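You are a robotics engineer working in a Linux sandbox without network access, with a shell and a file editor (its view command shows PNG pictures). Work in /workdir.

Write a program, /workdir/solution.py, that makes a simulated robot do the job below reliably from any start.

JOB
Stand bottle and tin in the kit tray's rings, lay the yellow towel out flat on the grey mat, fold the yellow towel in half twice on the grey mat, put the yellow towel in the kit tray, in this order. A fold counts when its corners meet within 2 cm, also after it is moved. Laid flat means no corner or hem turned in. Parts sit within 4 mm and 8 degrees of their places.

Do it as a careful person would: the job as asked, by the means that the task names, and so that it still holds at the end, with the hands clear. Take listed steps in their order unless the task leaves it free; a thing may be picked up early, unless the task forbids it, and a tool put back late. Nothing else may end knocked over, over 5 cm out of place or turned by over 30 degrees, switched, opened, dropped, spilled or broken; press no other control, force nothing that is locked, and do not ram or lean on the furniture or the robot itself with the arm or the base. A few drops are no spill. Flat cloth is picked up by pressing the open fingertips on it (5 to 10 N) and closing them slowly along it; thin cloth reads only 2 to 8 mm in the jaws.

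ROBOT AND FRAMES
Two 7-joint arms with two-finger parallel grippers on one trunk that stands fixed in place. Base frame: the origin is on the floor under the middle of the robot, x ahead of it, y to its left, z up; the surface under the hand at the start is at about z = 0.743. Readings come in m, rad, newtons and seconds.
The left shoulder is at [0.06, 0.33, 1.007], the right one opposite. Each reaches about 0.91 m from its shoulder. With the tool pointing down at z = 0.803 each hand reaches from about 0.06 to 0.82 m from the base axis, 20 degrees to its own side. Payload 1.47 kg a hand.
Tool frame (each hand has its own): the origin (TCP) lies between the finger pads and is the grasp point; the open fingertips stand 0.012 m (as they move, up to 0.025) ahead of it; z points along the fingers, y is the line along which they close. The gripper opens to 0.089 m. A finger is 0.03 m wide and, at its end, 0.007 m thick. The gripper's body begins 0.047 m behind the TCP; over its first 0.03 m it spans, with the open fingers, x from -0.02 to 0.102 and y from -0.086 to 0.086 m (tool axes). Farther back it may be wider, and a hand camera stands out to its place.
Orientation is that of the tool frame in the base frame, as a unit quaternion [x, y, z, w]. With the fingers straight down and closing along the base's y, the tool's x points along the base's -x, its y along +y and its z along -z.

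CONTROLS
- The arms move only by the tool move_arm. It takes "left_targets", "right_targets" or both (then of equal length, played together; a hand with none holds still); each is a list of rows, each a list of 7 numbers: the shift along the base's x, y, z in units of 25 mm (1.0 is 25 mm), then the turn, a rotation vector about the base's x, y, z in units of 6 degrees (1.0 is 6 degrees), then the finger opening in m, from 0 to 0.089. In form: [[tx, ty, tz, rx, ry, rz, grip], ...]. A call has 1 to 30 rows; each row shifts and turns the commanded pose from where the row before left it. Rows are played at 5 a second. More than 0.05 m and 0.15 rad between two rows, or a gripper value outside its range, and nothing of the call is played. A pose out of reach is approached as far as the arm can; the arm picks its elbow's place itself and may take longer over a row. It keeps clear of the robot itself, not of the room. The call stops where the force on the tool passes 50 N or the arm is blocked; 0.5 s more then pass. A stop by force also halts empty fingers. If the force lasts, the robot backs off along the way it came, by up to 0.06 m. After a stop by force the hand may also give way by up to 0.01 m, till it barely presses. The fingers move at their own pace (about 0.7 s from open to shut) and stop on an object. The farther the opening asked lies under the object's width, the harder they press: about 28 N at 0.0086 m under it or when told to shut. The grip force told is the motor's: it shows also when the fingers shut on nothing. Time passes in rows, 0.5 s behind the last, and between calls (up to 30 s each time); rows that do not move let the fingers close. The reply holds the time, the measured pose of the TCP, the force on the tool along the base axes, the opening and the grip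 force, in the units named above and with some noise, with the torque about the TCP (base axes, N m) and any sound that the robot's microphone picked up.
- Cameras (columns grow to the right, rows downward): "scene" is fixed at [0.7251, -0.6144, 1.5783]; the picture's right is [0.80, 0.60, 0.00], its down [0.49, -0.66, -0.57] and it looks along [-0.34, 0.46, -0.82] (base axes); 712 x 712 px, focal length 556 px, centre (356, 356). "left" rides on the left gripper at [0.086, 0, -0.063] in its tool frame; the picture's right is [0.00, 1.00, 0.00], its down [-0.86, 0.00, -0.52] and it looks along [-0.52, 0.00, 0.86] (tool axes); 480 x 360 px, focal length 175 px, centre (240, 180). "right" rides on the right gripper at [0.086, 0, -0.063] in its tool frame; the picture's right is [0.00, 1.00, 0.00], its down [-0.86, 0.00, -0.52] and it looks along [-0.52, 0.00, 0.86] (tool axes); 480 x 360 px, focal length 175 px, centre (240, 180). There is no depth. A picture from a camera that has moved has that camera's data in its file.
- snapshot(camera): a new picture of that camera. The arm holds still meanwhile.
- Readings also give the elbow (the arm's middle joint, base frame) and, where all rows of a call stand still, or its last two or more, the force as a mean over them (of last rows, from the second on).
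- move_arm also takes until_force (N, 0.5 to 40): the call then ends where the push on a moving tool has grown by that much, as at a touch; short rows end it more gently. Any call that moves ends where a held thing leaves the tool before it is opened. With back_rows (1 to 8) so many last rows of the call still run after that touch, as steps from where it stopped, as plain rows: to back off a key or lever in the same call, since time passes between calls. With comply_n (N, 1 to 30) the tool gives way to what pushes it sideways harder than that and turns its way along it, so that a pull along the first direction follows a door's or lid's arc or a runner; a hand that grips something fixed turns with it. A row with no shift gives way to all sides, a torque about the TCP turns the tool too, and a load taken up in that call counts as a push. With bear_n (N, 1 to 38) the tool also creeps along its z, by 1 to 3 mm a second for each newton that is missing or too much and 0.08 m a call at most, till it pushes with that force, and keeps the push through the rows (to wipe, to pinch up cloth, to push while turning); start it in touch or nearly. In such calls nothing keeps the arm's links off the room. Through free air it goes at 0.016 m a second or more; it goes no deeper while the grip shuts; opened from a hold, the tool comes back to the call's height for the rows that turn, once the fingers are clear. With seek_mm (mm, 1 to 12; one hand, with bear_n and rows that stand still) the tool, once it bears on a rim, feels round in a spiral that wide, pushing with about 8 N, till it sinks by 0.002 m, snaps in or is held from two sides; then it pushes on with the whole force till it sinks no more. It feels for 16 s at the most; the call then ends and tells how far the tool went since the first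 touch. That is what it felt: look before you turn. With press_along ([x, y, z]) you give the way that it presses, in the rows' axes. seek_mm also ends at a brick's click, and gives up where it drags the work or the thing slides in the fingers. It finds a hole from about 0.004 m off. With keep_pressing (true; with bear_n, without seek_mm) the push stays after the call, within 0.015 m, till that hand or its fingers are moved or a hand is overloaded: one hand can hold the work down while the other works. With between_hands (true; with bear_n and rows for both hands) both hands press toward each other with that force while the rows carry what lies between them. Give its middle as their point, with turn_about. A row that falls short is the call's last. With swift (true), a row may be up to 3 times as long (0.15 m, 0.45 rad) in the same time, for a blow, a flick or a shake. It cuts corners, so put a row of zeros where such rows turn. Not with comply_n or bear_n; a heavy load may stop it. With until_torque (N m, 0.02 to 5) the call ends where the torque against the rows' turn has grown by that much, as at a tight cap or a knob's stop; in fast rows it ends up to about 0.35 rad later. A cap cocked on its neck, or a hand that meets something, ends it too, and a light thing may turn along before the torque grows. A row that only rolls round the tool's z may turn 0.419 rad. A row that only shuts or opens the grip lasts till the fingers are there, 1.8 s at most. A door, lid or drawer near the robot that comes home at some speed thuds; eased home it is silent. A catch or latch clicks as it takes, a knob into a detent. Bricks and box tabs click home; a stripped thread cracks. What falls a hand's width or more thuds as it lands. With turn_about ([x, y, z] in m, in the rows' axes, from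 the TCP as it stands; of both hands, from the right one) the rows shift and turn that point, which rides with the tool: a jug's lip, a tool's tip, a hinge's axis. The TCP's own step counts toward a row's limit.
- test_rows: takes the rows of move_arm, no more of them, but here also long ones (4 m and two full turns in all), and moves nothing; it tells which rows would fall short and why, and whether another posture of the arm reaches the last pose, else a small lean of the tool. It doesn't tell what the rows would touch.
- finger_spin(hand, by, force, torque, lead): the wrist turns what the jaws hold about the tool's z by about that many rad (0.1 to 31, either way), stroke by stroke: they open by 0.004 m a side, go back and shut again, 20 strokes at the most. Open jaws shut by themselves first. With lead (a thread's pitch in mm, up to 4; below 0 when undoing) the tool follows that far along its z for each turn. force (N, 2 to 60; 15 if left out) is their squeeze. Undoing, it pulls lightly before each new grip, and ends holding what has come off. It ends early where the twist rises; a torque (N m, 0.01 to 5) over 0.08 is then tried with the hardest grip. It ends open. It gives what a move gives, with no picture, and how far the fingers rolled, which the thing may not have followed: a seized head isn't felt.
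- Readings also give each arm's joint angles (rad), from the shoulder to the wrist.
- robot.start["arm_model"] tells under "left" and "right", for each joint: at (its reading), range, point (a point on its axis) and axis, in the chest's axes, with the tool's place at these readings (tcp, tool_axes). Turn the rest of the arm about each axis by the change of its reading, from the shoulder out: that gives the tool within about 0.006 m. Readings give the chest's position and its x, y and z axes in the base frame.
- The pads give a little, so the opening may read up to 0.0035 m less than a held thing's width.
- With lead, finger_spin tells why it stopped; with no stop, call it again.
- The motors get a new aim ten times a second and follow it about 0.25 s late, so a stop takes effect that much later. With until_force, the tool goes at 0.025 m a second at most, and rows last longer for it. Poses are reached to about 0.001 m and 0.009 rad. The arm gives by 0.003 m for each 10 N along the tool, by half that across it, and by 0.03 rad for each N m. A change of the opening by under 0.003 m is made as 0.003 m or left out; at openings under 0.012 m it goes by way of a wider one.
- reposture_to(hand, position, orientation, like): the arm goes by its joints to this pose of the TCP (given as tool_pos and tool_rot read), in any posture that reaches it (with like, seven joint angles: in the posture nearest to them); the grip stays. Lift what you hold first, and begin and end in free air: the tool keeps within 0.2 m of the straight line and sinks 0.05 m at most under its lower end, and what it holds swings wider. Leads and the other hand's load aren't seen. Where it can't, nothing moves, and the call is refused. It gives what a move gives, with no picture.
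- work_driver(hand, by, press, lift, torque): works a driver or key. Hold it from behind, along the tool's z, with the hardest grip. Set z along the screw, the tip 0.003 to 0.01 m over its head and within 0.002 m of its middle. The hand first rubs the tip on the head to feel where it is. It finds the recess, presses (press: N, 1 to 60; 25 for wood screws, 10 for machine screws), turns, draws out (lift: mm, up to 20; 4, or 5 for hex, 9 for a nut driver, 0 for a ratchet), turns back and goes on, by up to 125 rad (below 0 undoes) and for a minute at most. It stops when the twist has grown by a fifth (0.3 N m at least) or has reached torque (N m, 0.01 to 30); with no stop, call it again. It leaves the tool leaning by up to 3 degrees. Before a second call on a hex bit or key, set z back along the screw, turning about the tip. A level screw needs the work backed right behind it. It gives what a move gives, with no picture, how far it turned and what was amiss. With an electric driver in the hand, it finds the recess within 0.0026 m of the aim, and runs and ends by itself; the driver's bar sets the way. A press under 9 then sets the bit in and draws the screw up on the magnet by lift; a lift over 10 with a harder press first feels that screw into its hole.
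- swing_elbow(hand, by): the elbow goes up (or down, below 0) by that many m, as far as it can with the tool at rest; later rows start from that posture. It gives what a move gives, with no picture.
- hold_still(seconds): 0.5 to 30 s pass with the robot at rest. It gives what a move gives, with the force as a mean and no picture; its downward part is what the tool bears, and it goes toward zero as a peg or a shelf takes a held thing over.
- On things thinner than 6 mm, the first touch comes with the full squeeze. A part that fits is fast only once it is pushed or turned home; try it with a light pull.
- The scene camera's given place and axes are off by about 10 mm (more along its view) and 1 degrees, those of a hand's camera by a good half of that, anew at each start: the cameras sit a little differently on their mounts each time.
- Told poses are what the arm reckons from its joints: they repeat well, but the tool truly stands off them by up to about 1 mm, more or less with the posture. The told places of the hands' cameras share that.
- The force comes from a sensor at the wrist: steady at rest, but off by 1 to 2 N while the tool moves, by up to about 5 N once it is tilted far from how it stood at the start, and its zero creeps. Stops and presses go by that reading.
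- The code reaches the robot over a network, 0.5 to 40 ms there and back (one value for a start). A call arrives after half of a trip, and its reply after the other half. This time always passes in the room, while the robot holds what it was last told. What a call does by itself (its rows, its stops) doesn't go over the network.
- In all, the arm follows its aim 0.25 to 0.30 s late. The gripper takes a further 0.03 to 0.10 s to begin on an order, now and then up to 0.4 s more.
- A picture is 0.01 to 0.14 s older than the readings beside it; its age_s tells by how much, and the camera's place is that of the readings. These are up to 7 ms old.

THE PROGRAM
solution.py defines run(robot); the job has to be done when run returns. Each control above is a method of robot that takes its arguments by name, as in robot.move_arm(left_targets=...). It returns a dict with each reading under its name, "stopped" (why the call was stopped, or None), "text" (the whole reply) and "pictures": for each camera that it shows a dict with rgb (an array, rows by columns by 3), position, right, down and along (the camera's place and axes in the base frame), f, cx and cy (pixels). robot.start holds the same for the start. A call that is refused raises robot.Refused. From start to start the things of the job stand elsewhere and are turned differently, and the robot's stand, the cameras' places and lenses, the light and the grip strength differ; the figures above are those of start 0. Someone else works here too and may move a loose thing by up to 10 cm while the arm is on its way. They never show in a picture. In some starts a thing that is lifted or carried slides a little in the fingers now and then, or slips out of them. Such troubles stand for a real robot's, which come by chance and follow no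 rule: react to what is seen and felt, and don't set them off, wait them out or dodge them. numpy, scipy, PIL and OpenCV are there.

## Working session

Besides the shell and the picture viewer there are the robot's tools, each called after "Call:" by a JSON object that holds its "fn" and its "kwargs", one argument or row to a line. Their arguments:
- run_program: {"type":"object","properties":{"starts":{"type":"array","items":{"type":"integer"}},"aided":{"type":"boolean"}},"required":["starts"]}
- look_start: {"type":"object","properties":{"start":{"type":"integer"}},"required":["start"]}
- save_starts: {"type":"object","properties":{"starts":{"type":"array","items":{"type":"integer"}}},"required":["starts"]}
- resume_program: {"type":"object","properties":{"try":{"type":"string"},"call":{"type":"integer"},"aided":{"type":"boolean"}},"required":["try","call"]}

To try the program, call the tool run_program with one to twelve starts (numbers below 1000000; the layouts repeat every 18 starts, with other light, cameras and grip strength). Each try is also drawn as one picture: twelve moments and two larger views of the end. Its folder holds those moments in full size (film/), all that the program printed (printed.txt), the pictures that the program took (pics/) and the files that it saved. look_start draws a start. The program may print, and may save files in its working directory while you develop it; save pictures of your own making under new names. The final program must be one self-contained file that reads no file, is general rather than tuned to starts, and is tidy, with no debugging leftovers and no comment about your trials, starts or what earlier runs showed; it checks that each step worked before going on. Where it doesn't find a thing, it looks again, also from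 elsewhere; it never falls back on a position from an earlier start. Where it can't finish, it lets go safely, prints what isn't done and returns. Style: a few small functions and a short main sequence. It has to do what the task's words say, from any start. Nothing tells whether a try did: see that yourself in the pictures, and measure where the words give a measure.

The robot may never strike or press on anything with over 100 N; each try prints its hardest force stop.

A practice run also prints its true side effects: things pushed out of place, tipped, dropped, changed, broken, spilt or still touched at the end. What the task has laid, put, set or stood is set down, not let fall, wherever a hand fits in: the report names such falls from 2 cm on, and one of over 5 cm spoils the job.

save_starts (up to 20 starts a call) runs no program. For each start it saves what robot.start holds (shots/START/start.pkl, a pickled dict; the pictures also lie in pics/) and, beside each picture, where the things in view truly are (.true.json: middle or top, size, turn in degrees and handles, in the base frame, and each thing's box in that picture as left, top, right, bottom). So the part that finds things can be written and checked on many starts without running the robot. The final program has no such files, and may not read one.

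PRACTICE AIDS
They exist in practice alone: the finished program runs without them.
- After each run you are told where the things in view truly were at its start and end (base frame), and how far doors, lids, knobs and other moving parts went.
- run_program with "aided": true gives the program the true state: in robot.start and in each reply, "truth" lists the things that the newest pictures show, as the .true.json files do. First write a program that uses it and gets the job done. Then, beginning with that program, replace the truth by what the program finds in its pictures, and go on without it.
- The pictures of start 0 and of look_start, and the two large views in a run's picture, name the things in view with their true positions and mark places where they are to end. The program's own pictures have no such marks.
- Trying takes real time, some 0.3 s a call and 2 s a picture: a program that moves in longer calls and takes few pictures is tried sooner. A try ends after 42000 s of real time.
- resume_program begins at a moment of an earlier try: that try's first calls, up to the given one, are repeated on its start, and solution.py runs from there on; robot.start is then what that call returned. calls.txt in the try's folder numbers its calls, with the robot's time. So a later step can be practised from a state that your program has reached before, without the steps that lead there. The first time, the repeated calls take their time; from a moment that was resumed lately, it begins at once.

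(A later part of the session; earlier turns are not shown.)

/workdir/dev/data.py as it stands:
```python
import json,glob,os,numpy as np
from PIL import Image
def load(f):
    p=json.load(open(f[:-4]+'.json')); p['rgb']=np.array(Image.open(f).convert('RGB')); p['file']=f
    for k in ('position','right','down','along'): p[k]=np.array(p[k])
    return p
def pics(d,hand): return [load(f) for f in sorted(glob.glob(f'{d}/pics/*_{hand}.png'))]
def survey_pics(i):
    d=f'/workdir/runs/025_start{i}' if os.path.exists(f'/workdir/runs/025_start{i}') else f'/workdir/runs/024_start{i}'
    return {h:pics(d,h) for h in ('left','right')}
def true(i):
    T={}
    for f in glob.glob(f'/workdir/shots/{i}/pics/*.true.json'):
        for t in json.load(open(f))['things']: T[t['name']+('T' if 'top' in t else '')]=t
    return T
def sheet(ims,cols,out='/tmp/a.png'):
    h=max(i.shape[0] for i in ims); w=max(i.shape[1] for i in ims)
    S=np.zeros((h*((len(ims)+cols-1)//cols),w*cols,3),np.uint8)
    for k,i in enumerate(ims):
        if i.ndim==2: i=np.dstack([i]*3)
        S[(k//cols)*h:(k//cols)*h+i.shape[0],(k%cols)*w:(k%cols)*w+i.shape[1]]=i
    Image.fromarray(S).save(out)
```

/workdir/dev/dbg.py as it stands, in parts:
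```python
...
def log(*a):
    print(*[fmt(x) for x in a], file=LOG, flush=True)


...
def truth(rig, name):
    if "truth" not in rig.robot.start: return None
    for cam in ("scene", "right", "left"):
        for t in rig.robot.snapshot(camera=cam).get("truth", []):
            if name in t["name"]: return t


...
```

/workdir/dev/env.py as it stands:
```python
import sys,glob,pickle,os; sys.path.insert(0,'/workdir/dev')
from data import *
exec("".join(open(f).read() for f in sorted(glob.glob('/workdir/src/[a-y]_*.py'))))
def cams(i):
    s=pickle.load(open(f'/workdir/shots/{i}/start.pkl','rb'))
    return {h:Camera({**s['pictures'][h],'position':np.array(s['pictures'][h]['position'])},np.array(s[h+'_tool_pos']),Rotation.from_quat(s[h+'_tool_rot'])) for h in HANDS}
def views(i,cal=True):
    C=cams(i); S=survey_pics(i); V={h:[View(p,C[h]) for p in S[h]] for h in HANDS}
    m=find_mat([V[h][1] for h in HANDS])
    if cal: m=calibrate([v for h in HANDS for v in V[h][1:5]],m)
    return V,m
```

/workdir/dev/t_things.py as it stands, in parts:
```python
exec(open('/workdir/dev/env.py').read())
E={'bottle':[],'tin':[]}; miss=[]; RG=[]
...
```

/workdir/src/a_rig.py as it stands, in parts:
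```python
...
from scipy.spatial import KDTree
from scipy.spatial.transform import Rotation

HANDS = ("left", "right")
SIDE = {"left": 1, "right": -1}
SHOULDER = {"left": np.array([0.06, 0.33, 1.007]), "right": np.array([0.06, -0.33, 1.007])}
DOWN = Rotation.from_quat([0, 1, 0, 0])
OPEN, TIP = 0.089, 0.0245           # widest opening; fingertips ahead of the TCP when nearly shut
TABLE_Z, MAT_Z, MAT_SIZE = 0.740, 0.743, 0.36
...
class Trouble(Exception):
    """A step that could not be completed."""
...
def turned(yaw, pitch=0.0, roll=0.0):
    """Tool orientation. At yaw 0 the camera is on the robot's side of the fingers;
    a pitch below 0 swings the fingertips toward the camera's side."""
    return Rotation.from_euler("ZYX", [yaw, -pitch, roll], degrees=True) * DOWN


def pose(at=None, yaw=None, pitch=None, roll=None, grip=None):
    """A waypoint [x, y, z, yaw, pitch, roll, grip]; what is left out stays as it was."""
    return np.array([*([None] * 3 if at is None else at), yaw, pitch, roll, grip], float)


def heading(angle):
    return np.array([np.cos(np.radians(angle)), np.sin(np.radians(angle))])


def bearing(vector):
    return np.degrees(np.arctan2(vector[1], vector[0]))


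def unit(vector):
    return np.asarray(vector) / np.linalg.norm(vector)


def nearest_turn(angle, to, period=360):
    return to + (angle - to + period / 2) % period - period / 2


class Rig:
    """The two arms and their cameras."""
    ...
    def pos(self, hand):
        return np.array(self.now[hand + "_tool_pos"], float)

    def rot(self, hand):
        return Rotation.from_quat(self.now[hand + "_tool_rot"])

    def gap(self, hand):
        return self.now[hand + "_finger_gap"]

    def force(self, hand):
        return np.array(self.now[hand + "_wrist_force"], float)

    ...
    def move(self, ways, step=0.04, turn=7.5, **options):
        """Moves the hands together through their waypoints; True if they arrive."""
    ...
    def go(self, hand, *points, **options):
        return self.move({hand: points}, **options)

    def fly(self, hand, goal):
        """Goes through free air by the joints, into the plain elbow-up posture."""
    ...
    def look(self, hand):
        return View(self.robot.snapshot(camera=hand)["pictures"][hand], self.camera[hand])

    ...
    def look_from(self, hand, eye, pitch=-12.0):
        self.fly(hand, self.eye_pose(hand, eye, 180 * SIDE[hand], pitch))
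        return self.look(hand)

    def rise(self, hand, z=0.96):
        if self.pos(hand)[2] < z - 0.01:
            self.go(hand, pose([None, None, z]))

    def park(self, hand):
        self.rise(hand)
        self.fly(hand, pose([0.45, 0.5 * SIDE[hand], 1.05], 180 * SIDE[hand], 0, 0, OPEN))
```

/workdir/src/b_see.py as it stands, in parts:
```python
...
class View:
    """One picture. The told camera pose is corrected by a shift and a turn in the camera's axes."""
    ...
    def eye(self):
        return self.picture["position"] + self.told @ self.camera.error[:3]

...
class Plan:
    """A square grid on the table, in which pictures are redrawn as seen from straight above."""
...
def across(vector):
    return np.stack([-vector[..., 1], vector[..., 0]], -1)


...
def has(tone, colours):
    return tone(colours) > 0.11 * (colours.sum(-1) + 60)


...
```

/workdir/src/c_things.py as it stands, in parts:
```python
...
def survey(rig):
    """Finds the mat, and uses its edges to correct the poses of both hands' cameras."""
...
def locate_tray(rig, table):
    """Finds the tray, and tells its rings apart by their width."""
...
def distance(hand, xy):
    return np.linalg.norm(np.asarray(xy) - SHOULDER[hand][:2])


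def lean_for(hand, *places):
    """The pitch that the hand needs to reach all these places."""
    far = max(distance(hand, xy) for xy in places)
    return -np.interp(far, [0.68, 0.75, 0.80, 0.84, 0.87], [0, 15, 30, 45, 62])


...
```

View /tmp/a.png

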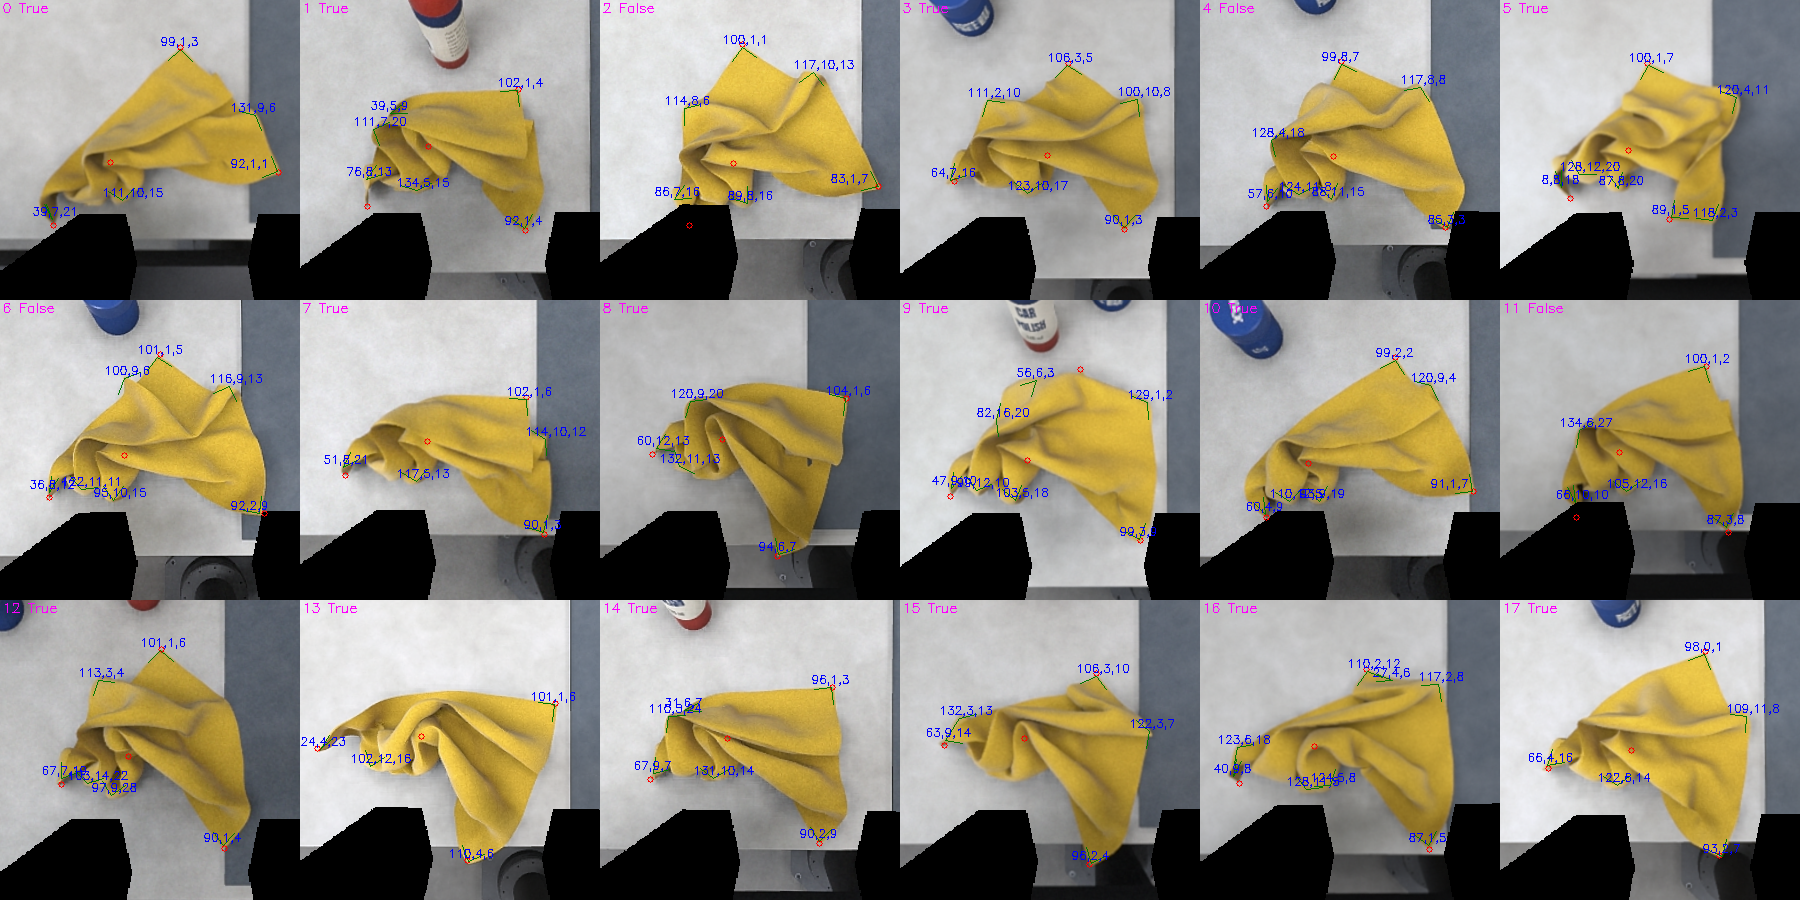

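```bash
cd /workdir && cat > src/d_outline.py <<'EOF'
# ---------------------------------------------------------------- the towel's outline

TOWEL = 0.294
Corner = namedtuple("Corner", "xy run arms doubt")


def outline_in(view, near, z):
    """The towel's outline, anticlockwise in steps of 1 mm, and whether all of it is in sight; or None."""
    plan = Plan(near, 0.8, 0.001)
    colours = view.colours(plan.xy, z)
    mask = cv2.morphologyEx(np.uint8(has(yellowness, colours * [1.04, 1.04, 0.96])), cv2.MORPH_CLOSE, np.ones((3, 3)))
    rims = cv2.findContours(mask, cv2.RETR_EXTERNAL, cv2.CHAIN_APPROX_NONE)[0]
    rim = max(rims, key=cv2.contourArea, default=None)
    if rim is None or cv2.contourArea(rim) < 1500:
        return None, False
    cells = tuple(rim[:, 0, ::-1].T)
    whole = np.mean(ndimage.binary_dilation(np.isnan(colours[..., 0]), iterations=3, border_value=1)[cells]) < 0.005
    line = ndimage.gaussian_filter1d(plan.xy[cells], 1.5, axis=0, mode="wrap")
    run = np.cumsum(np.linalg.norm(line - np.roll(line, 1, 0), axis=1))
    line = np.stack([np.interp(np.arange(0, run[-1], 0.001), run, part, period=run[-1]) for part in line.T], 1)
    return line[::1 if cv2.contourArea(np.float32(line), True) > 0 else -1], whole


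def corners_of(view, line, z):
    """The pointed places of an outline. A true corner is square, has straight hems and lies smooth."""
    back, on = np.roll(line, 22, 0) - line, np.roll(line, -22, 0) - line
    angle, corners = (bearing(back.T) - bearing(on.T)) % 360, []
    for i in np.flatnonzero((angle < 145) & (angle == ndimage.minimum_filter1d(angle, 31, mode="wrap"))):
        hems = [line[(i + way * np.arange(5, 36)) % len(line)] for way in (1, -1)]
        arms = np.array([unit(hem[16:26].mean(0) - hem[:8].mean(0)) for hem in hems])
        bend = max(np.ptp(hem @ across(arm)) for hem, arm in zip(hems, arms))
        wedge = line[i] + np.moveaxis(np.mgrid[0.006:0.035:0.002, 0.006:0.035:0.002], 0, -1) @ arms
        shade = view.colours(wedge, z)[..., :2].sum(-1)
        rough = np.nan_to_num(np.std(shade) / np.mean(shade), nan=0.2)
        corners.append(Corner(line[i], i * 0.001, arms, abs(angle[i] - 95) / 12 + bend / 0.003 + rough / 0.08))
    return corners


class Sheet:
    """The four straight sides that fit an outline. Its corners run near right, far right, far left, near left."""

    def __init__(self, line):
        centre, _, angle = cv2.minAreaRect(np.float32(line))
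        axes = heading(nearest_turn(angle, 0, 90) + np.array([0, 90]))
        local = (line - centre) @ axes
        half, sides = np.abs(local).max(0), []
        for k, sign in ((0, -1), (1, -1), (0, 1), (1, 1)):
            spots = np.linspace(-0.8, 0.8, 33) * half[1 - k]
            reach = [(sign * local[abs(local[:, 1 - k] - spot) < 0.002, k]).max() for spot in spots]
            slope, offset = siegelslopes(reach, spots)
            sides.append([*(np.eye(2)[k] * sign - np.eye(2)[1 - k] * slope), offset])
        pairs = np.stack([sides, np.roll(sides, -1, 0)], 1)
        self.line = line
        self.corners = centre + np.linalg.solve(pairs[..., :2], pairs[..., 2:])[..., 0] @ axes.T
        self.middle = self.corners.mean(0)
        self.near, self.right, self.far, self.left = (self.corners + np.roll(self.corners, 1, 0)) / 2
        self.size = np.linalg.norm([self.far - self.near, self.left - self.right], axis=1)
        border = np.concatenate(np.linspace(self.corners, np.roll(self.corners, 1, 0), 60))
        self.flaw = max(KDTree(line).query(border)[0].max(), KDTree(border).query(line)[0].max())


def see_towel(rig, table, near, z=MAT_Z + 0.001, height=0.40):
    """Looks down on the towel, first where it is expected and then all over the table. Gives the view and outline."""
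    places = [near] + [table.at(*place) for place in ((0, 0), (-0.05, 0.3), (-0.05, -0.3), (0.1, 0.45), (0.15, 0.15))]
    for place in places:
        for _ in range(3):
            hand = "left" if table.local(place)[1] > -0.04 else "right"
            rig.park(OTHER[hand])
            view = rig.look_from(hand, [place[0] - 0.02, place[1], z + height], -15)
            line, whole = outline_in(view, place, z)
            if line is None:
                break
            if whole:
                return view, line
            place, height = (line.min(0) + line.max(0)) / 2, min(height + 0.05, 0.48)
        else:
            return view, line
    raise Trouble("the towel was not found")


EOF
cat > src/e_towel.py <<'EOF'
# ---------------------------------------------------------------- handling the towel

def tips(xy, z, yaw, pitch=0.0, grip=None):
    """The waypoint that puts the fingertips at a place."""
    return pose(np.array([*xy, z]) - turned(yaw, pitch).apply([0, 0, TIP]), yaw, pitch, 0, grip)


def shifted(rig, hand, xy, z=0.0, grip=None):
    return pose(rig.pos(hand) + [*xy, z], grip=grip)


def has_cloth(rig, *hands):
    return all(rig.gap(h) > 0.001 for h in hands)


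def press(rig, hands, push):
    rig.move({h: [pose()] * 5 for h in hands}, bear_n=push, press_along=[0, 0, -1])


def work_jaws(rig, openings, lead, **options):
    """Steps the jaws through these openings. Where a hand has a lead, the finger on that side stays in place."""
    first = {h: rig.grip[h] for h in lead}
    rig.move({h: [shifted(rig, h, lead[h] * (first[h] - g) / 2, grip=g) for g in openings] for h in lead}, **options)


def pinch(rig, spots):
    """Presses the open fingertips on the cloth and shuts them slowly. spots: hand -> (place, yaw, pitch, lead)."""
    def at(z):
        return {h: [tips(xy, z, yaw, pitch, 0.04)] for h, (xy, yaw, pitch, _) in spots.items()}

    for hand, (above,) in at(0.90).items():
        rig.fly(hand, above)
    if not rig.move(at(0.765), step=0.025):
        return False
    rig.move(at(0.747), until_force=6)
    press(rig, spots, 7)
    work_jaws(rig, (0.031, 0.022, 0.013, 0, 0), {h: spot[3] for h, spot in spots.items()}, bear_n=7, press_along=[0, 0, -1])
    log("pinch", [(h, rig.gap(h), rig.pos(h)) for h in spots])
    return has_cloth(rig, *spots)


def draping(end, way, length):
    """Places and heights that lay a hanging cloth of that length down along a way, with the held edge at the end."""
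    path = ((length, length + 0.012), (length - 0.02, length - 0.03), (0.065, 0.06), (0.025, 0.022), (0, 0.008))
    return [(end - way * back, MAT_Z + 0.002 + height) for back, height in path]


class Hold:
    """Both hands holding the cloth, side by side on a line that runs from the right hand to the left one."""

    def __init__(self, rig, yaws, pitches=None):
        ends = [(rig.pos(h) + rig.rot(h).apply([0, 0, TIP]))[:2] for h in HANDS]
        self.rig, self.yaws, self.pitches = rig, yaws, pitches
        self.middle, self.line, self.width = np.mean(ends, 0), bearing(ends[0] - ends[1]), np.linalg.norm(ends[0] - ends[1])

    def carry(self, path, line=None, step=0.03):
        self.line = self.line if line is None else line
        ways = {h: [] for h in HANDS}
        for middle, z in path:
            ends = {h: middle + SIDE[h] * self.width / 2 * heading(self.line) for h in HANDS}
            lean = min(lean_for(h, ends[h] + [0.03, 0]) for h in HANDS)
            for h in HANDS:
                ways[h].append(tips(ends[h], z, self.yaws[h] + self.line, self.pitches[h] if self.pitches else lean))
        return self.rig.move(ways, step=step) and has_cloth(self.rig, *HANDS)

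    def pull_taut(self, middle, z):
        def tension():
            return (self.rig.force("right") - self.rig.force("left"))[:2] @ heading(self.line) / 2

        slack = tension()
        while self.width < 0.36 and tension() < slack + 1.0:
            self.width += 0.007
            self.carry([(middle, z)])
            if not has_cloth(self.rig, *HANDS):
                return
        log("taut", self.width, tension() - slack)
        self.width -= 0.005


def withdraw(rig, *hands):
    """Opens the jaws a little and lifts the hands off the cloth."""
    rig.move({h: [pose(grip=max(rig.grip[h], 0.03)), shifted(rig, h, [0, 0], 0.03), shifted(rig, h, [0, 0], 0.12)] for h in hands}, step=0.02)


def choose_corners(table, line, corners):
    """The two neighbouring corners that are most surely true ones and can be reached, as hand -> (corner, its two hems)."""
    choices = []
    for a in corners:
        for b in corners:
            hem, span = (b.run - a.run) % (len(line) * 0.001), np.linalg.norm(a.xy - b.xy)
            for first, second in (HANDS, HANDS[::-1]):
                choice = {first: (a.xy, *a.arms), second: (b.xy, *b.arms[::-1])}
                askew = abs(nearest_turn(bearing(choice["left"][0] - choice["right"][0]), 90) - 90)
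                far = max(distance(h, choice[h][0]) for h in HANDS)
                if span > 0.14 and hem < len(line) * 0.0005 and askew < 110 and far < (0.8 if askew < 30 else 0.72):
                    choices.append((a.doubt + b.doubt + abs(hem - 0.28) / 0.04 + askew / 90 + (first == "left") / 2, choice))
    return min(choices, key=lambda choice: choice[0], default=(0, None))[1]


def spread_once(rig, table, view, line):
    """Takes the towel by two corners, lets it hang, and draws it out over the mat."""
    choice = choose_corners(table, line, corners_of(view, line, MAT_Z))
    chord = bearing(choice["left"][0] - choice["right"][0])
    forward = np.sign((line.mean(0) - choice["right"][0]) @ across(heading(chord)))
    spots = {}
    inset = OPT["inset"]
    for h, (corner, hem, side) in choice.items():
        along = np.clip(nearest_turn(bearing(-SIDE[h] * hem), chord), chord - 35, chord + 35)
        place = corner + inset * hem + 0.013 * side
        place += table.axes[:, 0] * max(0, -0.187 - table.local(place)[0])
        spots[h] = (place, 180 * SIDE[h] + nearest_turn(along, 90) - 90, lean_for(h, place), -SIDE[h] * heading(along))
    log("corners", [choice[h][0] for h in HANDS], forward)
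    held = pinch(rig, spots)
    mark(rig, "pinched")
    hold = Hold(rig, {h: 180 * SIDE[h] - 90 for h in HANDS})
    hold.line = nearest_turn(hold.line, 90)
    way = forward * table.axes[:, 0]
    path = draping(table.middle + way * (TOWEL / 2 - 0.013), way, 0.28)
    rig.move({h: [shifted(rig, h, [0, 0], 0.15)] for h in HANDS}, step=0.03)
    hold.carry([(hold.middle, 1.05)])
    hold.carry([(path[0][0], 1.06)], table.turn + 90)
    hold.pull_taut(path[0][0], 1.06)
    mark(rig, "hanging")
    hold.carry(path, step=0.025)
    mark(rig, "laid")
    if OPT["unpinch"]:
        press(rig, HANDS, 5)
        work_jaws(rig, (0.013, 0.022, 0.031, 0.04), {h: -SIDE[h] * table.axes[:, 1] for h in HANDS}, bear_n=5, press_along=[0, 0, -1])
    withdraw(rig, *HANDS)


def lies_flat(table, sheet):
    log("flat?", sheet.size, sheet.flaw, table.local(sheet.middle), bearing(sheet.far - sheet.near))
    return sheet.size.min() > TOWEL - 0.012 and sheet.flaw < 0.016 and np.abs(table.local(sheet.line)).max() < MAT_SIZE / 2


def spread(rig, table, near):
    for _ in range(4):
        view, line = see_towel(rig, table, near)
        mark(rig, "seen")
        sheet = Sheet(line)
        if lies_flat(table, sheet):
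            return sheet
        spread_once(rig, table, view, line)
        near = table.middle
    raise Trouble("the towel does not lie flat")


def fold_across(rig, table, sheet):
    """Lifts the flat towel by both ends of its middle line, so that it hangs doubled, and lays it down again."""
    line = bearing(sheet.left - sheet.right)
    yaws = {"left": 180, "right": -360}
    ends = {"left": sheet.left, "right": sheet.right}
    pinch(rig, {h: (ends[h] - SIDE[h] * 0.014 * heading(line), yaws[h] + line, 0, np.zeros(2)) for h in HANDS})
    mark(rig, "pinched")
    hold = Hold(rig, yaws, dict.fromkeys(HANDS, 0))
    path = draping(table.at(0.01, 0), table.axes[:, 0], 0.155)
    hold.carry([(hold.middle, 0.83), (hold.middle, path[0][1])])
    hold.carry(path[:1], table.turn + 90)
    mark(rig, "hanging")
    hold.carry(path[1:], step=0.025)
    withdraw(rig, *HANDS)


def fold_along(rig, table, sheet):
    """A pinch lifts one layer only. So the right hand pinches the fold and pulls, till both layers arch
    at the open edge; there the left hand clamps them."""
    way = unit(sheet.far - sheet.near)
    yaws = {"left": -180, "right": -360}
    line, place = bearing(way) + 180, sheet.far - 0.012 * way
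    pinch(rig, {"right": (place, line - 360, 0, np.zeros(2))})
    mark(rig, "pinched")
    rig.fly("left", tips(sheet.near - 0.03 * way, 0.86, line - 180, 20, OPEN))
    rig.go("right", tips(place, 0.751, line - 360, -10), tips(place + 0.04 * way, 0.751, line - 360, -10),
           tips(place + 0.04 * way, 0.751, line - 360, 3), step=0.01, turn=4)
    mark(rig, "arched"); rig.look("left")
    clamp = place + (0.04 - 0.128) * way
    rig.go("left", tips(clamp, 0.79, line - 180, 10, 0.05), tips(clamp, 0.752, line - 180, 10), step=0.016)
    work_jaws(rig, (0.04, 0.03, 0.02, 0.013, 0, 0), {"left": np.zeros(2)})
    log("clamp", rig.gap("left"))
    mark(rig, "clamped"); rig.look("left")
    hold = Hold(rig, yaws, {"left": 10, "right": 3})
    hold.line = line
    path = draping(table.at(-0.02, -0.05), -table.axes[:, 1], 0.155)
    hold.carry([(hold.middle, 0.83), (hold.middle, path[0][1])])
    hold.carry(path[:1], table.turn + 180)
    mark(rig, "hanging")
    hold.carry(path[1:], step=0.025)
    withdraw(rig, *HANDS)


def drag_to_tray(rig, table, sheet):
    """Nips the middle of the last fold and draws the towel over the tray's wall, so that it never hangs free."""
    way = across(unit(sheet.far - sheet.near))
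    yaw = bearing(way) - 270
    place = sheet.right + (OPT["bite"] - 0.0125) * way
    rig.park("left")
    rig.fly("right", tips(place - 0.005 * way, 0.86, yaw, 0, 0.025))
    rig.go("right", tips(place - 0.005 * way, 0.765, yaw), tips(place, 0.750, yaw), step=0.012)
    work_jaws(rig, (0.019, 0.013, 0, 0), {"right": way})
    log("nip", rig.gap("right"))
    mark(rig, "nipped"); rig.look("right")
    along = heading(table.tray[2] + 90)
    end = table.tray[:2] - 0.068 * along
    path = ((place, 0.77), (place - 0.03 * way, 0.80), (end + 0.2 * along, 0.80), (end + 0.04 * along, 0.795), (end + 0.01 * along, 0.77), (end, 0.756))
    rig.go("right", *[tips(xy, z, table.tray[2] - 180, -10 * (i > 1)) for i, (xy, z) in enumerate(path)], step=0.02)
    withdraw(rig, "right")


EOF
python3 - <<'EOF'
import re
p='src/a_rig.py'; s=open(p).read()
s=s.replace('SIDE = {"left": 1, "right": -1}\n','SIDE, OTHER = {"left": 1, "right": -1}, {"left": "right", "right": "left"}\n')
s=s.replace('from scipy.spatial.transform import Rotation\n','from scipy.spatial.transform import Rotation\nfrom scipy.stats import siegelslopes\n')
s=s.replace('''        self.rise(hand)
        self.fly(hand, pose([0.45, 0.5 * SIDE[hand], 1.05], 180 * SIDE[hand], 0, 0, OPEN))''','''        aside = [0.45, 0.5 * SIDE[hand], 1.05]
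        if np.linalg.norm(self.pos(hand) - aside) > 0.01:
            self.rise(hand)
            self.fly(hand, pose(aside, 180 * SIDE[hand], 0, 0, OPEN))''')
open(p,'w').write(s)
EOF
cat >> dev/dbg.py <<'EOF'


def mark(rig, tag):
    t = truth(rig, "yellow towel")
    if not t: return log("@", tag, rig.now["time_s"])
    c = np.array(t["own_corners"])
    pairs = " ".join(f"{i}{j}:{int(1000 * np.linalg.norm(c[i] - c[j]))}" for i in range(4) for j in range(i) if np.linalg.norm(c[i] - c[j]) < 0.1)
    log("@", tag, rig.now["time_s"], c, t["lies_open"], t["top_z"], pairs)


def pick_options(robot, **choices):
    rng = np.random.default_rng(int(abs(robot.start["left_tool_pos"][0] * 1e4 + robot.start["right_tool_pos"][1] * 1e7)) + SALT)
    for k, v in choices.items():
        o = v[rng.integers(len(v))]
        OPT.update(o if isinstance(o, dict) else {k: o})
    log("OPT", OPT)


OPT = {}
SALT = 0
EOF
cat > dev/m2.py <<'EOF'
def run(robot):
    rig = Rig(robot)
    pick_options(robot, a=[dict(inset=0.03, unpinch=True)], bite=[0.02])
    try:
        table = survey(rig)
        log("mat", table.middle, table.turn)
        rig.park("left"); locate_tray(rig, table)
        sheet = spread(rig, table, table.at(-0.05, 0.3))
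        for step, near in ((fold_across, (-0.05, 0)), (fold_along, (-0.02, 0.02)), (drag_to_tray, (-0.047, -0.318))):
            log("=====", step.__name__)
            step(rig, table, sheet)
            sheet = Sheet(see_towel(rig, table, table.at(*near), MAT_Z + 0.004, 0.3)[1])
            mark(rig, "RESULT")
            log("sheet", sheet.corners, sheet.size, sheet.flaw)
    except Trouble as e:
        print("TROUBLE", e)
EOF
cat dev/mk.sh; dev/mk.sh m2
```

```text
#!/bin/bash
cd /workdir; cat src/[a-y]_*.py dev/dbg.py dev/$1.py > solution.py; python3 -m py_compile solution.py; date
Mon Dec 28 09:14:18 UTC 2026
```

Call:
{"fn": "run_program", "kwargs": {
  "starts": [0,2,3,7],
  "aided": true
}}

```text
start 0: the program ran to its end; ended at 211 s after 165 calls; force stops 0; side effects: none; picture: runs/047_start0/film.png
truly, at the start (base frame, m): polish bottle middle [0.681, 0.111, 0.801], turned -45.0 degrees; wax tin middle [0.585, 0.234, 0.76], turned -76.0 degrees; yellow towel middle [0.304, 0.205, 0.758], its own corners [[0.215, 0.309, 0.759], [0.288, 0.253, 0.741], [0.276, 0.049, 0.744], [0.428, 0.167, 0.741]], 32% lying open; grey mat top [0.395, -0.095, 0.743], turned -90.0 degrees; kit tray top [0.348, -0.413, 0.744], turned -90.0 degrees; kit tray middle [0.381, -0.413, 0.757], turned -90.0 degrees
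truly, at the end (base frame, m): polish bottle middle [0.681, 0.111, 0.801], turned -45.0 degrees; wax tin middle [0.585, 0.234, 0.76], turned -76.0 degrees; yellow towel middle [0.399, -0.095, 0.751], its own corners [[0.535, -0.221, 0.744], [0.528, 0.025, 0.744], [0.283, 0.04, 0.744], [0.282, -0.223, 0.754]], 75% lying open; grey mat top [0.395, -0.095, 0.743], turned -90.0 degrees; kit tray top [0.348, -0.413, 0.744], turned -90.0 degrees; kit tray middle [0.381, -0.413, 0.757], turned -90.0 degrees
TROUBLE the towel does not lie flat

start 2: the program ran to its end; ended at 218 s after 158 calls; force stops 0; side effects: none; picture: runs/047_start2/film.png
truly, at the start (base frame, m): polish bottle middle [0.691, 0.237, 0.801], turned 76.0 degrees; wax tin middle [0.814, 0.286, 0.76], turned 43.0 degrees; yellow towel middle [0.453, 0.32, 0.755], its own corners [[0.361, 0.393, 0.741], [0.436, 0.34, 0.741], [0.409, 0.173, 0.764], [0.578, 0.328, 0.745]], 35% lying open; grey mat top [0.545, 0.005, 0.743], turned -90.0 degrees; kit tray top [0.498, -0.313, 0.744], turned -90.0 degrees; kit tray middle [0.531, -0.313, 0.757], turned -90.0 degrees
truly, at the end (base frame, m): polish bottle middle [0.691, 0.237, 0.801], turned 76.0 degrees; wax tin middle [0.814, 0.286, 0.76], turned 43.0 degrees; yellow towel middle [0.537, -0.012, 0.751], its own corners [[0.401, -0.107, 0.744], [0.654, -0.137, 0.744], [0.671, 0.119, 0.744], [0.408, 0.102, 0.744]], 72% lying open; grey mat top [0.545, 0.005, 0.743], turned -90.0 degrees; kit tray top [0.498, -0.313, 0.744], turned -90.0 degrees; kit tray middle [0.531, -0.313, 0.757], turned -90.0 degrees
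TROUBLE the towel does not lie flat

start 3: the program ran to its end; ended at 206 s after 148 calls; force stops 0; side effects: none; picture: runs/047_start3/film.png
truly, at the start (base frame, m): polish bottle middle [0.846, -0.016, 0.801], turned 137.0 degrees; wax tin middle [0.715, 0.279, 0.76], turned -62.0 degrees; yellow towel middle [0.551, 0.187, 0.758], its own corners [[0.512, 0.303, 0.741], [0.544, 0.19, 0.741], [0.454, 0.096, 0.741], [0.655, 0.164, 0.741]], 31% lying open; grey mat top [0.595, -0.145, 0.743], turned -90.0 degrees; kit tray top [0.548, -0.463, 0.744], turned -90.0 degrees; kit tray middle [0.581, -0.463, 0.757], turned -90.0 degrees
truly, at the end (base frame, m): polish bottle middle [0.846, -0.016, 0.801], turned 137.0 degrees; wax tin middle [0.715, 0.279, 0.76], turned -62.0 degrees; yellow towel middle [0.589, -0.162, 0.747], its own corners [[0.452, -0.017, 0.744], [0.458, -0.27, 0.744], [0.669, -0.206, 0.744], [0.744, -0.036, 0.744]], 80% lying open; grey mat top [0.595, -0.145, 0.743], turned -90.0 degrees; kit tray top [0.548, -0.463, 0.744], turned -90.0 degrees; kit tray middle [0.581, -0.463, 0.757], turned -90.0 degrees
TROUBLE the towel does not lie flat

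start 7: the program ran to its end; ended at 202 s after 137 calls; force stops 0; side effects: none; picture: runs/047_start7/film.png
truly, at the start (base frame, m): polish bottle middle [0.748, 0.154, 0.801], turned 49.0 degrees; wax tin middle [0.687, 0.246, 0.76], turned 42.0 degrees; yellow towel middle [0.399, 0.289, 0.759], its own corners [[0.367, 0.412, 0.746], [0.408, 0.316, 0.741], [0.297, 0.175, 0.746], [0.462, 0.195, 0.741]], 28% lying open; grey mat top [0.495, 0.005, 0.743], turned -90.0 degrees; kit tray top [0.448, -0.313, 0.744], turned -90.0 degrees; kit tray middle [0.481, -0.313, 0.757], turned -90.0 degrees
truly, at the end (base frame, m): polish bottle middle [0.748, 0.154, 0.801], turned 49.0 degrees; wax tin middle [0.687, 0.246, 0.76], turned 42.0 degrees; yellow towel middle [0.475, 0.067, 0.756], its own corners [[0.607, 0.096, 0.759], [0.428, 0.104, 0.757], [0.319, 0.033, 0.744], [0.403, 0.138, 0.744]], 31% lying open; grey mat top [0.495, 0.005, 0.743], turned -90.0 degrees; kit tray top [0.448, -0.313, 0.744], turned -90.0 degrees; kit tray middle [0.481, -0.313, 0.757], turned -90.0 degrees
TROUBLE the towel does not lie flat
```

```bash
cd /workdir; cat > dev/looks.py <<'EOF'
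"""plan views of the overview pictures of runs: looks.py run starts [cols] [px] [size]"""
import sys
exec(open('/workdir/dev/env.py').read())
run=sys.argv[1]; starts=sys.argv[2].split(','); cols=int(sys.argv[3]); px=int(sys.argv[4]); size=float(sys.argv[5]) if len(sys.argv)>5 else 0.4
ims=[]
for s in starts:
    d=f'/workdir/runs/{run}_start{s}'
    fs=sorted(glob.glob(d+'/pics/*_left.png')+glob.glob(d+'/pics/*_right.png'),key=os.path.getmtime)
    fs=sorted(fs,key=lambda f:int(os.path.basename(f).split('_')[0]))
    row=[]
    for f in fs[11:]:
        p=load(f)
        if abs(p['along'][2]+0.963)>0.012: continue
        class C: error=np.zeros(6); tint=np.ones(3,np.float32); clear=np.ones(p['rgb'].shape[:2],np.uint8)
        v=View(p,C); P=Plan(p['position'][:2]+[0.02,0],size,size/px)
        im=np.nan_to_num(v.colours(P.xy,0.745)).clip(0,255).astype(np.uint8)[::-1,::-1].copy()
        cv2.putText(im,f"{s}:{os.path.basename(f)[:-4]}",(2,12),0,0.45,(255,0,255),1); row.append(im)
    ims+=row[-cols:]+[np.zeros((px,px,3),np.uint8)]*(max(0,cols-len(row)) if len(sys.argv)<7 else 0)
sheet(ims,cols if len(sys.argv)<7 else int(sys.argv[6]))
EOF
rm -f /tmp/a.png; python3 dev/looks.py 047 0,2,3,7 5 300 0.42; cut -c1-170 runs/047_start0/log.txt | head -40; grep -h '!!\|refused' runs/047_start*/log.txt | cut -c1-200
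```

```text
OPT {'inset': 0.03, 'unpinch': True, 'bite': 0.02}
mat [.3956 -.0948] .1063
tray [.3501 -.4115 .] [[.4955 -.4561] [.4942 -.3589]] [[.7667 .4333] [.3667 .6833]]
@ seen 52.2 [[.215 .309 .759] [.288 .253 .741] [.276 .049 .744] [.428 .167 .741]] .32 .809 10:93
flat? [.1881 .181] .0358 [-.093 .2686] -55.6
corners [[.4239 .1676] [.2773 .0506]] 1.
refused left [.39 .16 .92 132.9 -. . .04] it found no way there; nothing moved
pinch [[right .0036 [.3095 .0803 .7688]] [left . [.3842 .1482 .7675]]]
@ pinched 65.5 [[.215 .308 .758] [.288 .253 .741] [.301 .061 .743] [.435 .171 .741]] .32 .807 10:92
   !! stop 66.1 stopped in row 1 (left hand): the arm was blocked (hand on the other arm); the commanded pose is now the measured one
@ hanging 71.7 [[.274 -.026 .744] [.242 -.17 .814] [.268 -.151 1.046] [.272 -.134 .812]] .16 1.073 31:46
   !! stop 73.5 stopped in row 4 (right hand): the held thing left the tool; the commanded pose is now the measured one
@ laid 73.5 [[.277 -.029 .744] [.205 -.184 .741] [.279 -.22 .744] [.286 -.132 .745]] .22 .805 21:82 31:96 32:88
@ seen 84.8 [[.277 -.029 .744] [.205 -.184 .741] [.279 -.22 .744] [.286 -.132 .745]] .22 .805 21:82 31:96 32:88
flat? [.1347 .1695] .037 [-.1636 -.0448] 40.7
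corners [[.2741 -.031] [.2203 -.234]] 1.
pinch [[right .0044 [.259 -.209 .7717]] [left .0032 [.2669 -.0817 .7704]]]
@ pinched 97.5 [[.287 -.074 .744] [.206 -.183 .741] [.279 -.249 .75] [.285 -.131 .745]] .19 .798 21:98 30:57 31:94
taut .3097 1.299
@ hanging 121.9 [[.266 .067 1.05] [.225 -.138 .893] [.289 -.261 1.056] [.244 -.117 .88]] .15 1.088 31:31
@ laid 126.3 [[.54 .068 .744] [.349 -.13 .753] [.569 -.261 .749] [.343 -.105 .744]] .41 .782 31:27
@ seen 137.8 [[.538 .084 .744] [.35 -.13 .754] [.561 -.271 .744] [.344 -.106 .744]] .46 .778 31:26
flat? [.126 .2741] .0624 [.078 .0018] 5.8
corners [[.3482 -.1016] [.5593 -.2738]] -1.
pinch [[left .0024 [.3774 -.1395 .7706]] [right .0036 [.508 -.2624 .7698]]]
@ pinched 149.7 [[.507 .088 .744] [.361 -.145 .758] [.52 -.263 .744] [.344 -.106 .744]] .42 .775 31:44
taut .2144 2.6
@ hanging 159.6 [[.554 -.014 .796] [.523 .011 1.072] [.547 -.207 1.046] [.519 -.232 .851]] .13 1.083 
@ laid 163.9 [[.529 .006 .745] [.246 .011 .767] [.268 -.211 .744] [.453 -.219 .748]] .71 .776 
@ seen 175.2 [[.526 .007 .744] [.234 .018 .751] [.263 -.25 .744] [.453 -.218 .748]] .75 .776 
flat? [.2656 .2481] .0292 [-.0099 -.0123] -1.191
corners [[.235 .0192] [.5248 .0075]] 1.
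refused right [.5 -. .92 -93.7 -. . .04] it found no way there; nothing moved
pinch [[right .0027 [.4798 -.0023 .7695]] [left .0027 [.2869 .0071 .7695]]]
@ pinched 190.8 [[.495 .011 .744] [.27 .02 .744] [.263 -.25 .744] [.453 -.219 .748]] .69 .776 
taut .2143 2.8
@ hanging 201.5 [[.261 -.205 1.045] [.264 .018 1.046] [.259 .04 .82] [.222 -.22 .817]] .17 1.073 
@ laid 205.9 [[.531 -.202 .744] [.534 .015 .744] [.283 .04 .744] [.282 -.223 .754]] .74 .784 
refused left [.39 .16 .92 132.9 -. . .04] it found no way there; nothing moved
   !! stop 66.1 stopped in row 1 (left hand): the arm was blocked (hand on the other arm); the commanded pose is now the measured one
   !! stop 73.5 stopped in row 4 (right hand): the held thing left the tool; the commanded pose is now the measured one
refused right [.5 -. .92 -93.7 -. . .04] it found no way there; nothing moved
   !! stop 65.9 stopped in row 5 (right hand): the held thing left the tool; the commanded pose is now the measured one
   !! 69.8 right hand : row 6 (row 6: the arm is stretched; short by 0.01 m and 0.035 rad)
refused right [.43 .14 .92 -276.8 -. . .04] it found no way there; nothing moved
   !! 121.1 left hand  : row 12 (row 12: the arm is stretched; short by 0.004 m and 0.07 rad)
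   !! 121.1 right hand : row 12 (row 12: the arm is stretched; short by 0.007 m and 0.035 rad)
   !! 122.1 right hand : row 1 (row 1: the arm is stretched; short by 0.009 m and 0.035 rad)
   !! 122.9 left hand  : row 1 (row 1: the arm is stretched; short by 0.008 m and 0.087 rad)
   !! 122.9 right hand : row 1 (row 1: the arm is stretched; short by 0.025 m and 0.087 rad)
   !! 123.8 left hand  : row 1 (row 1: the arm is stretched; short by 0.007 m and 0.07 rad)
   !! 123.8 right hand : row 1 (row 1: the arm is stretched; short by 0.024 m and 0.087 rad)
   !! 124.6 left hand  : row 1 (row 1: the arm is stretched; short by 0.008 m and 0.052 rad)
   !! 124.6 right hand : row 1 (row 1: the arm is stretched; short by 0.025 m and 0.07 rad)
   !! 125.4 left hand  : row 1 (row 1: the arm is stretched; short by 0.01 m and 0.052 rad)
   !! 125.4 right hand : row 1 (row 1: the arm is stretched; short by 0.025 m and 0.07 rad)
   !! 126.5 left hand  : row 1 (row 1: the arm is stretched; short by 0.011 m and 0.052 rad)
   !! 126.5 right hand : row 1 (row 1: the arm is stretched; short by 0.023 m and 0.052 rad)
   !! 127.5 left hand  : row 1 (row 1: the arm is stretched; short by 0.012 m and 0.035 rad)
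   !! 127.5 right hand : row 1 (row 1: the arm is stretched; short by 0.019 m and 0.052 rad)
   !! 161.2 left hand  : row 6 (row 6: the arm is stretched; short by 0.013 m and 0.0 rad)
   !! 161.2 right hand : row 6 (row 6: the arm is stretched; short by 0.01 m and 0.0 rad)
   !! 202.1 left hand  : row 10 (row 10: the arm is stretched; short by 0.008 m and 0.0 rad)
   !! 202.1 right hand : row 10 (row 10: the arm is stretched; short by 0.011 m and 0.0 rad)
   !! 202.9 left hand  : row 1 (row 1: the arm is stretched; short by 0.008 m and 0.0 rad)
   !! 202.9 right hand : row 1 (row 1: the arm is stretched; short by 0.012 m and 0.0 rad)
   !! 203.6 left hand  : row 1 (row 1: the arm is stretched; short by 0.008 m and 0.017 rad)
   !! 203.6 right hand : row 1 (row 1: the arm is stretched; short by 0.011 m and 0.017 rad)
   !! 204.3 left hand  : row 1 (row 1: the arm is stretched; short by 0.01 m and 0.017 rad)
   !! 204.3 right hand : row 1 (row 1: the arm is stretched; short by 0.013 m and 0.017 rad)
   !! 205.3 left hand  : row 1 (row 1: the arm is stretched; short by 0.011 m and 0.017 rad)
   !! 205.3 right hand : row 1 (row 1: the arm is stretched; short by 0.013 m and 0.017 rad)
   !! 206.5 left hand  : row 1 (row 1: the arm is stretched; short by 0.011 m and 0.017 rad)
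   !! 206.5 right hand : row 1 (row 1: the arm is stretched; short by 0.016 m and 0.017 rad)
   !! 207.4 left hand  : row 1 (row 1: the arm is stretched; short by 0.014 m and 0.017 rad)
   !! 207.4 right hand : row 1 (row 1: the arm is stretched; short by 0.017 m and 0.017 rad)
   !! 208.3 left hand  : row 1 (row 1: the arm is stretched; short by 0.015 m and 0.017 rad)
   !! 208.3 right hand : row 1 (row 1: the arm is stretched; short by 0.018 m and 0.017 rad)
refused right [.49 .08 .92 -285.7 -. . .04] it found no way there; nothing moved
   !! 59.2 right hand : row 15 (row 15: the arm would meet the other arm; short by 0.036 m and 0.105 rad)
refused right [.33 .18 .92 -285.0 -. . .04] it found no way there; nothing moved
refused left [.43 .21 .92 95.0 -. . .04] it found no way there; nothing moved
   !! 57.4 left hand  : row 1 (row 1: the arm would meet the other arm; short by 0.012 m and 0.105 rad)
   !! stop 67.9 stopped in row 3 (right hand): the held thing left the tool; the commanded pose is now the measured one
   !! 73.2 left hand  : row 2 (row 2: the arm would meet the other arm; short by 0.004 m and 0.035 rad)
   !! 73.9 left hand  : row 1 (row 1: the arm would meet the other arm; short by 0.012 m and 0.087 rad)
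   !! 75.0 left hand  : row 2 (row 2: the arm would meet the other arm; short by 0.01 m and 0.07 rad)
refused right [.36 .12 .92 -153.5 -. . .04] it found no way there; nothing moved
   !! 114.3 right hand : row 12 (row 12: the arm is stretched; short by 0.017 m and 0.0 rad)
   !! stop 148.8 stopped in row 4 (right hand): the held thing left the tool; the commanded pose is now the measured one
refused right [.44 .06 .92 -245.9 -. . .04] it found no way there; nothing moved
   !! 173.7 right hand : row 12 (row 12: the arm would meet the other arm; short by 0.032 m and 0.07 rad)
refused left [.63 .1 .92 144.2 -. . .04] it found no way there; nothing moved
   !! stop 184.7 stopped in row 4 (right hand): the held thing left the tool; the commanded pose is now the measured one
```

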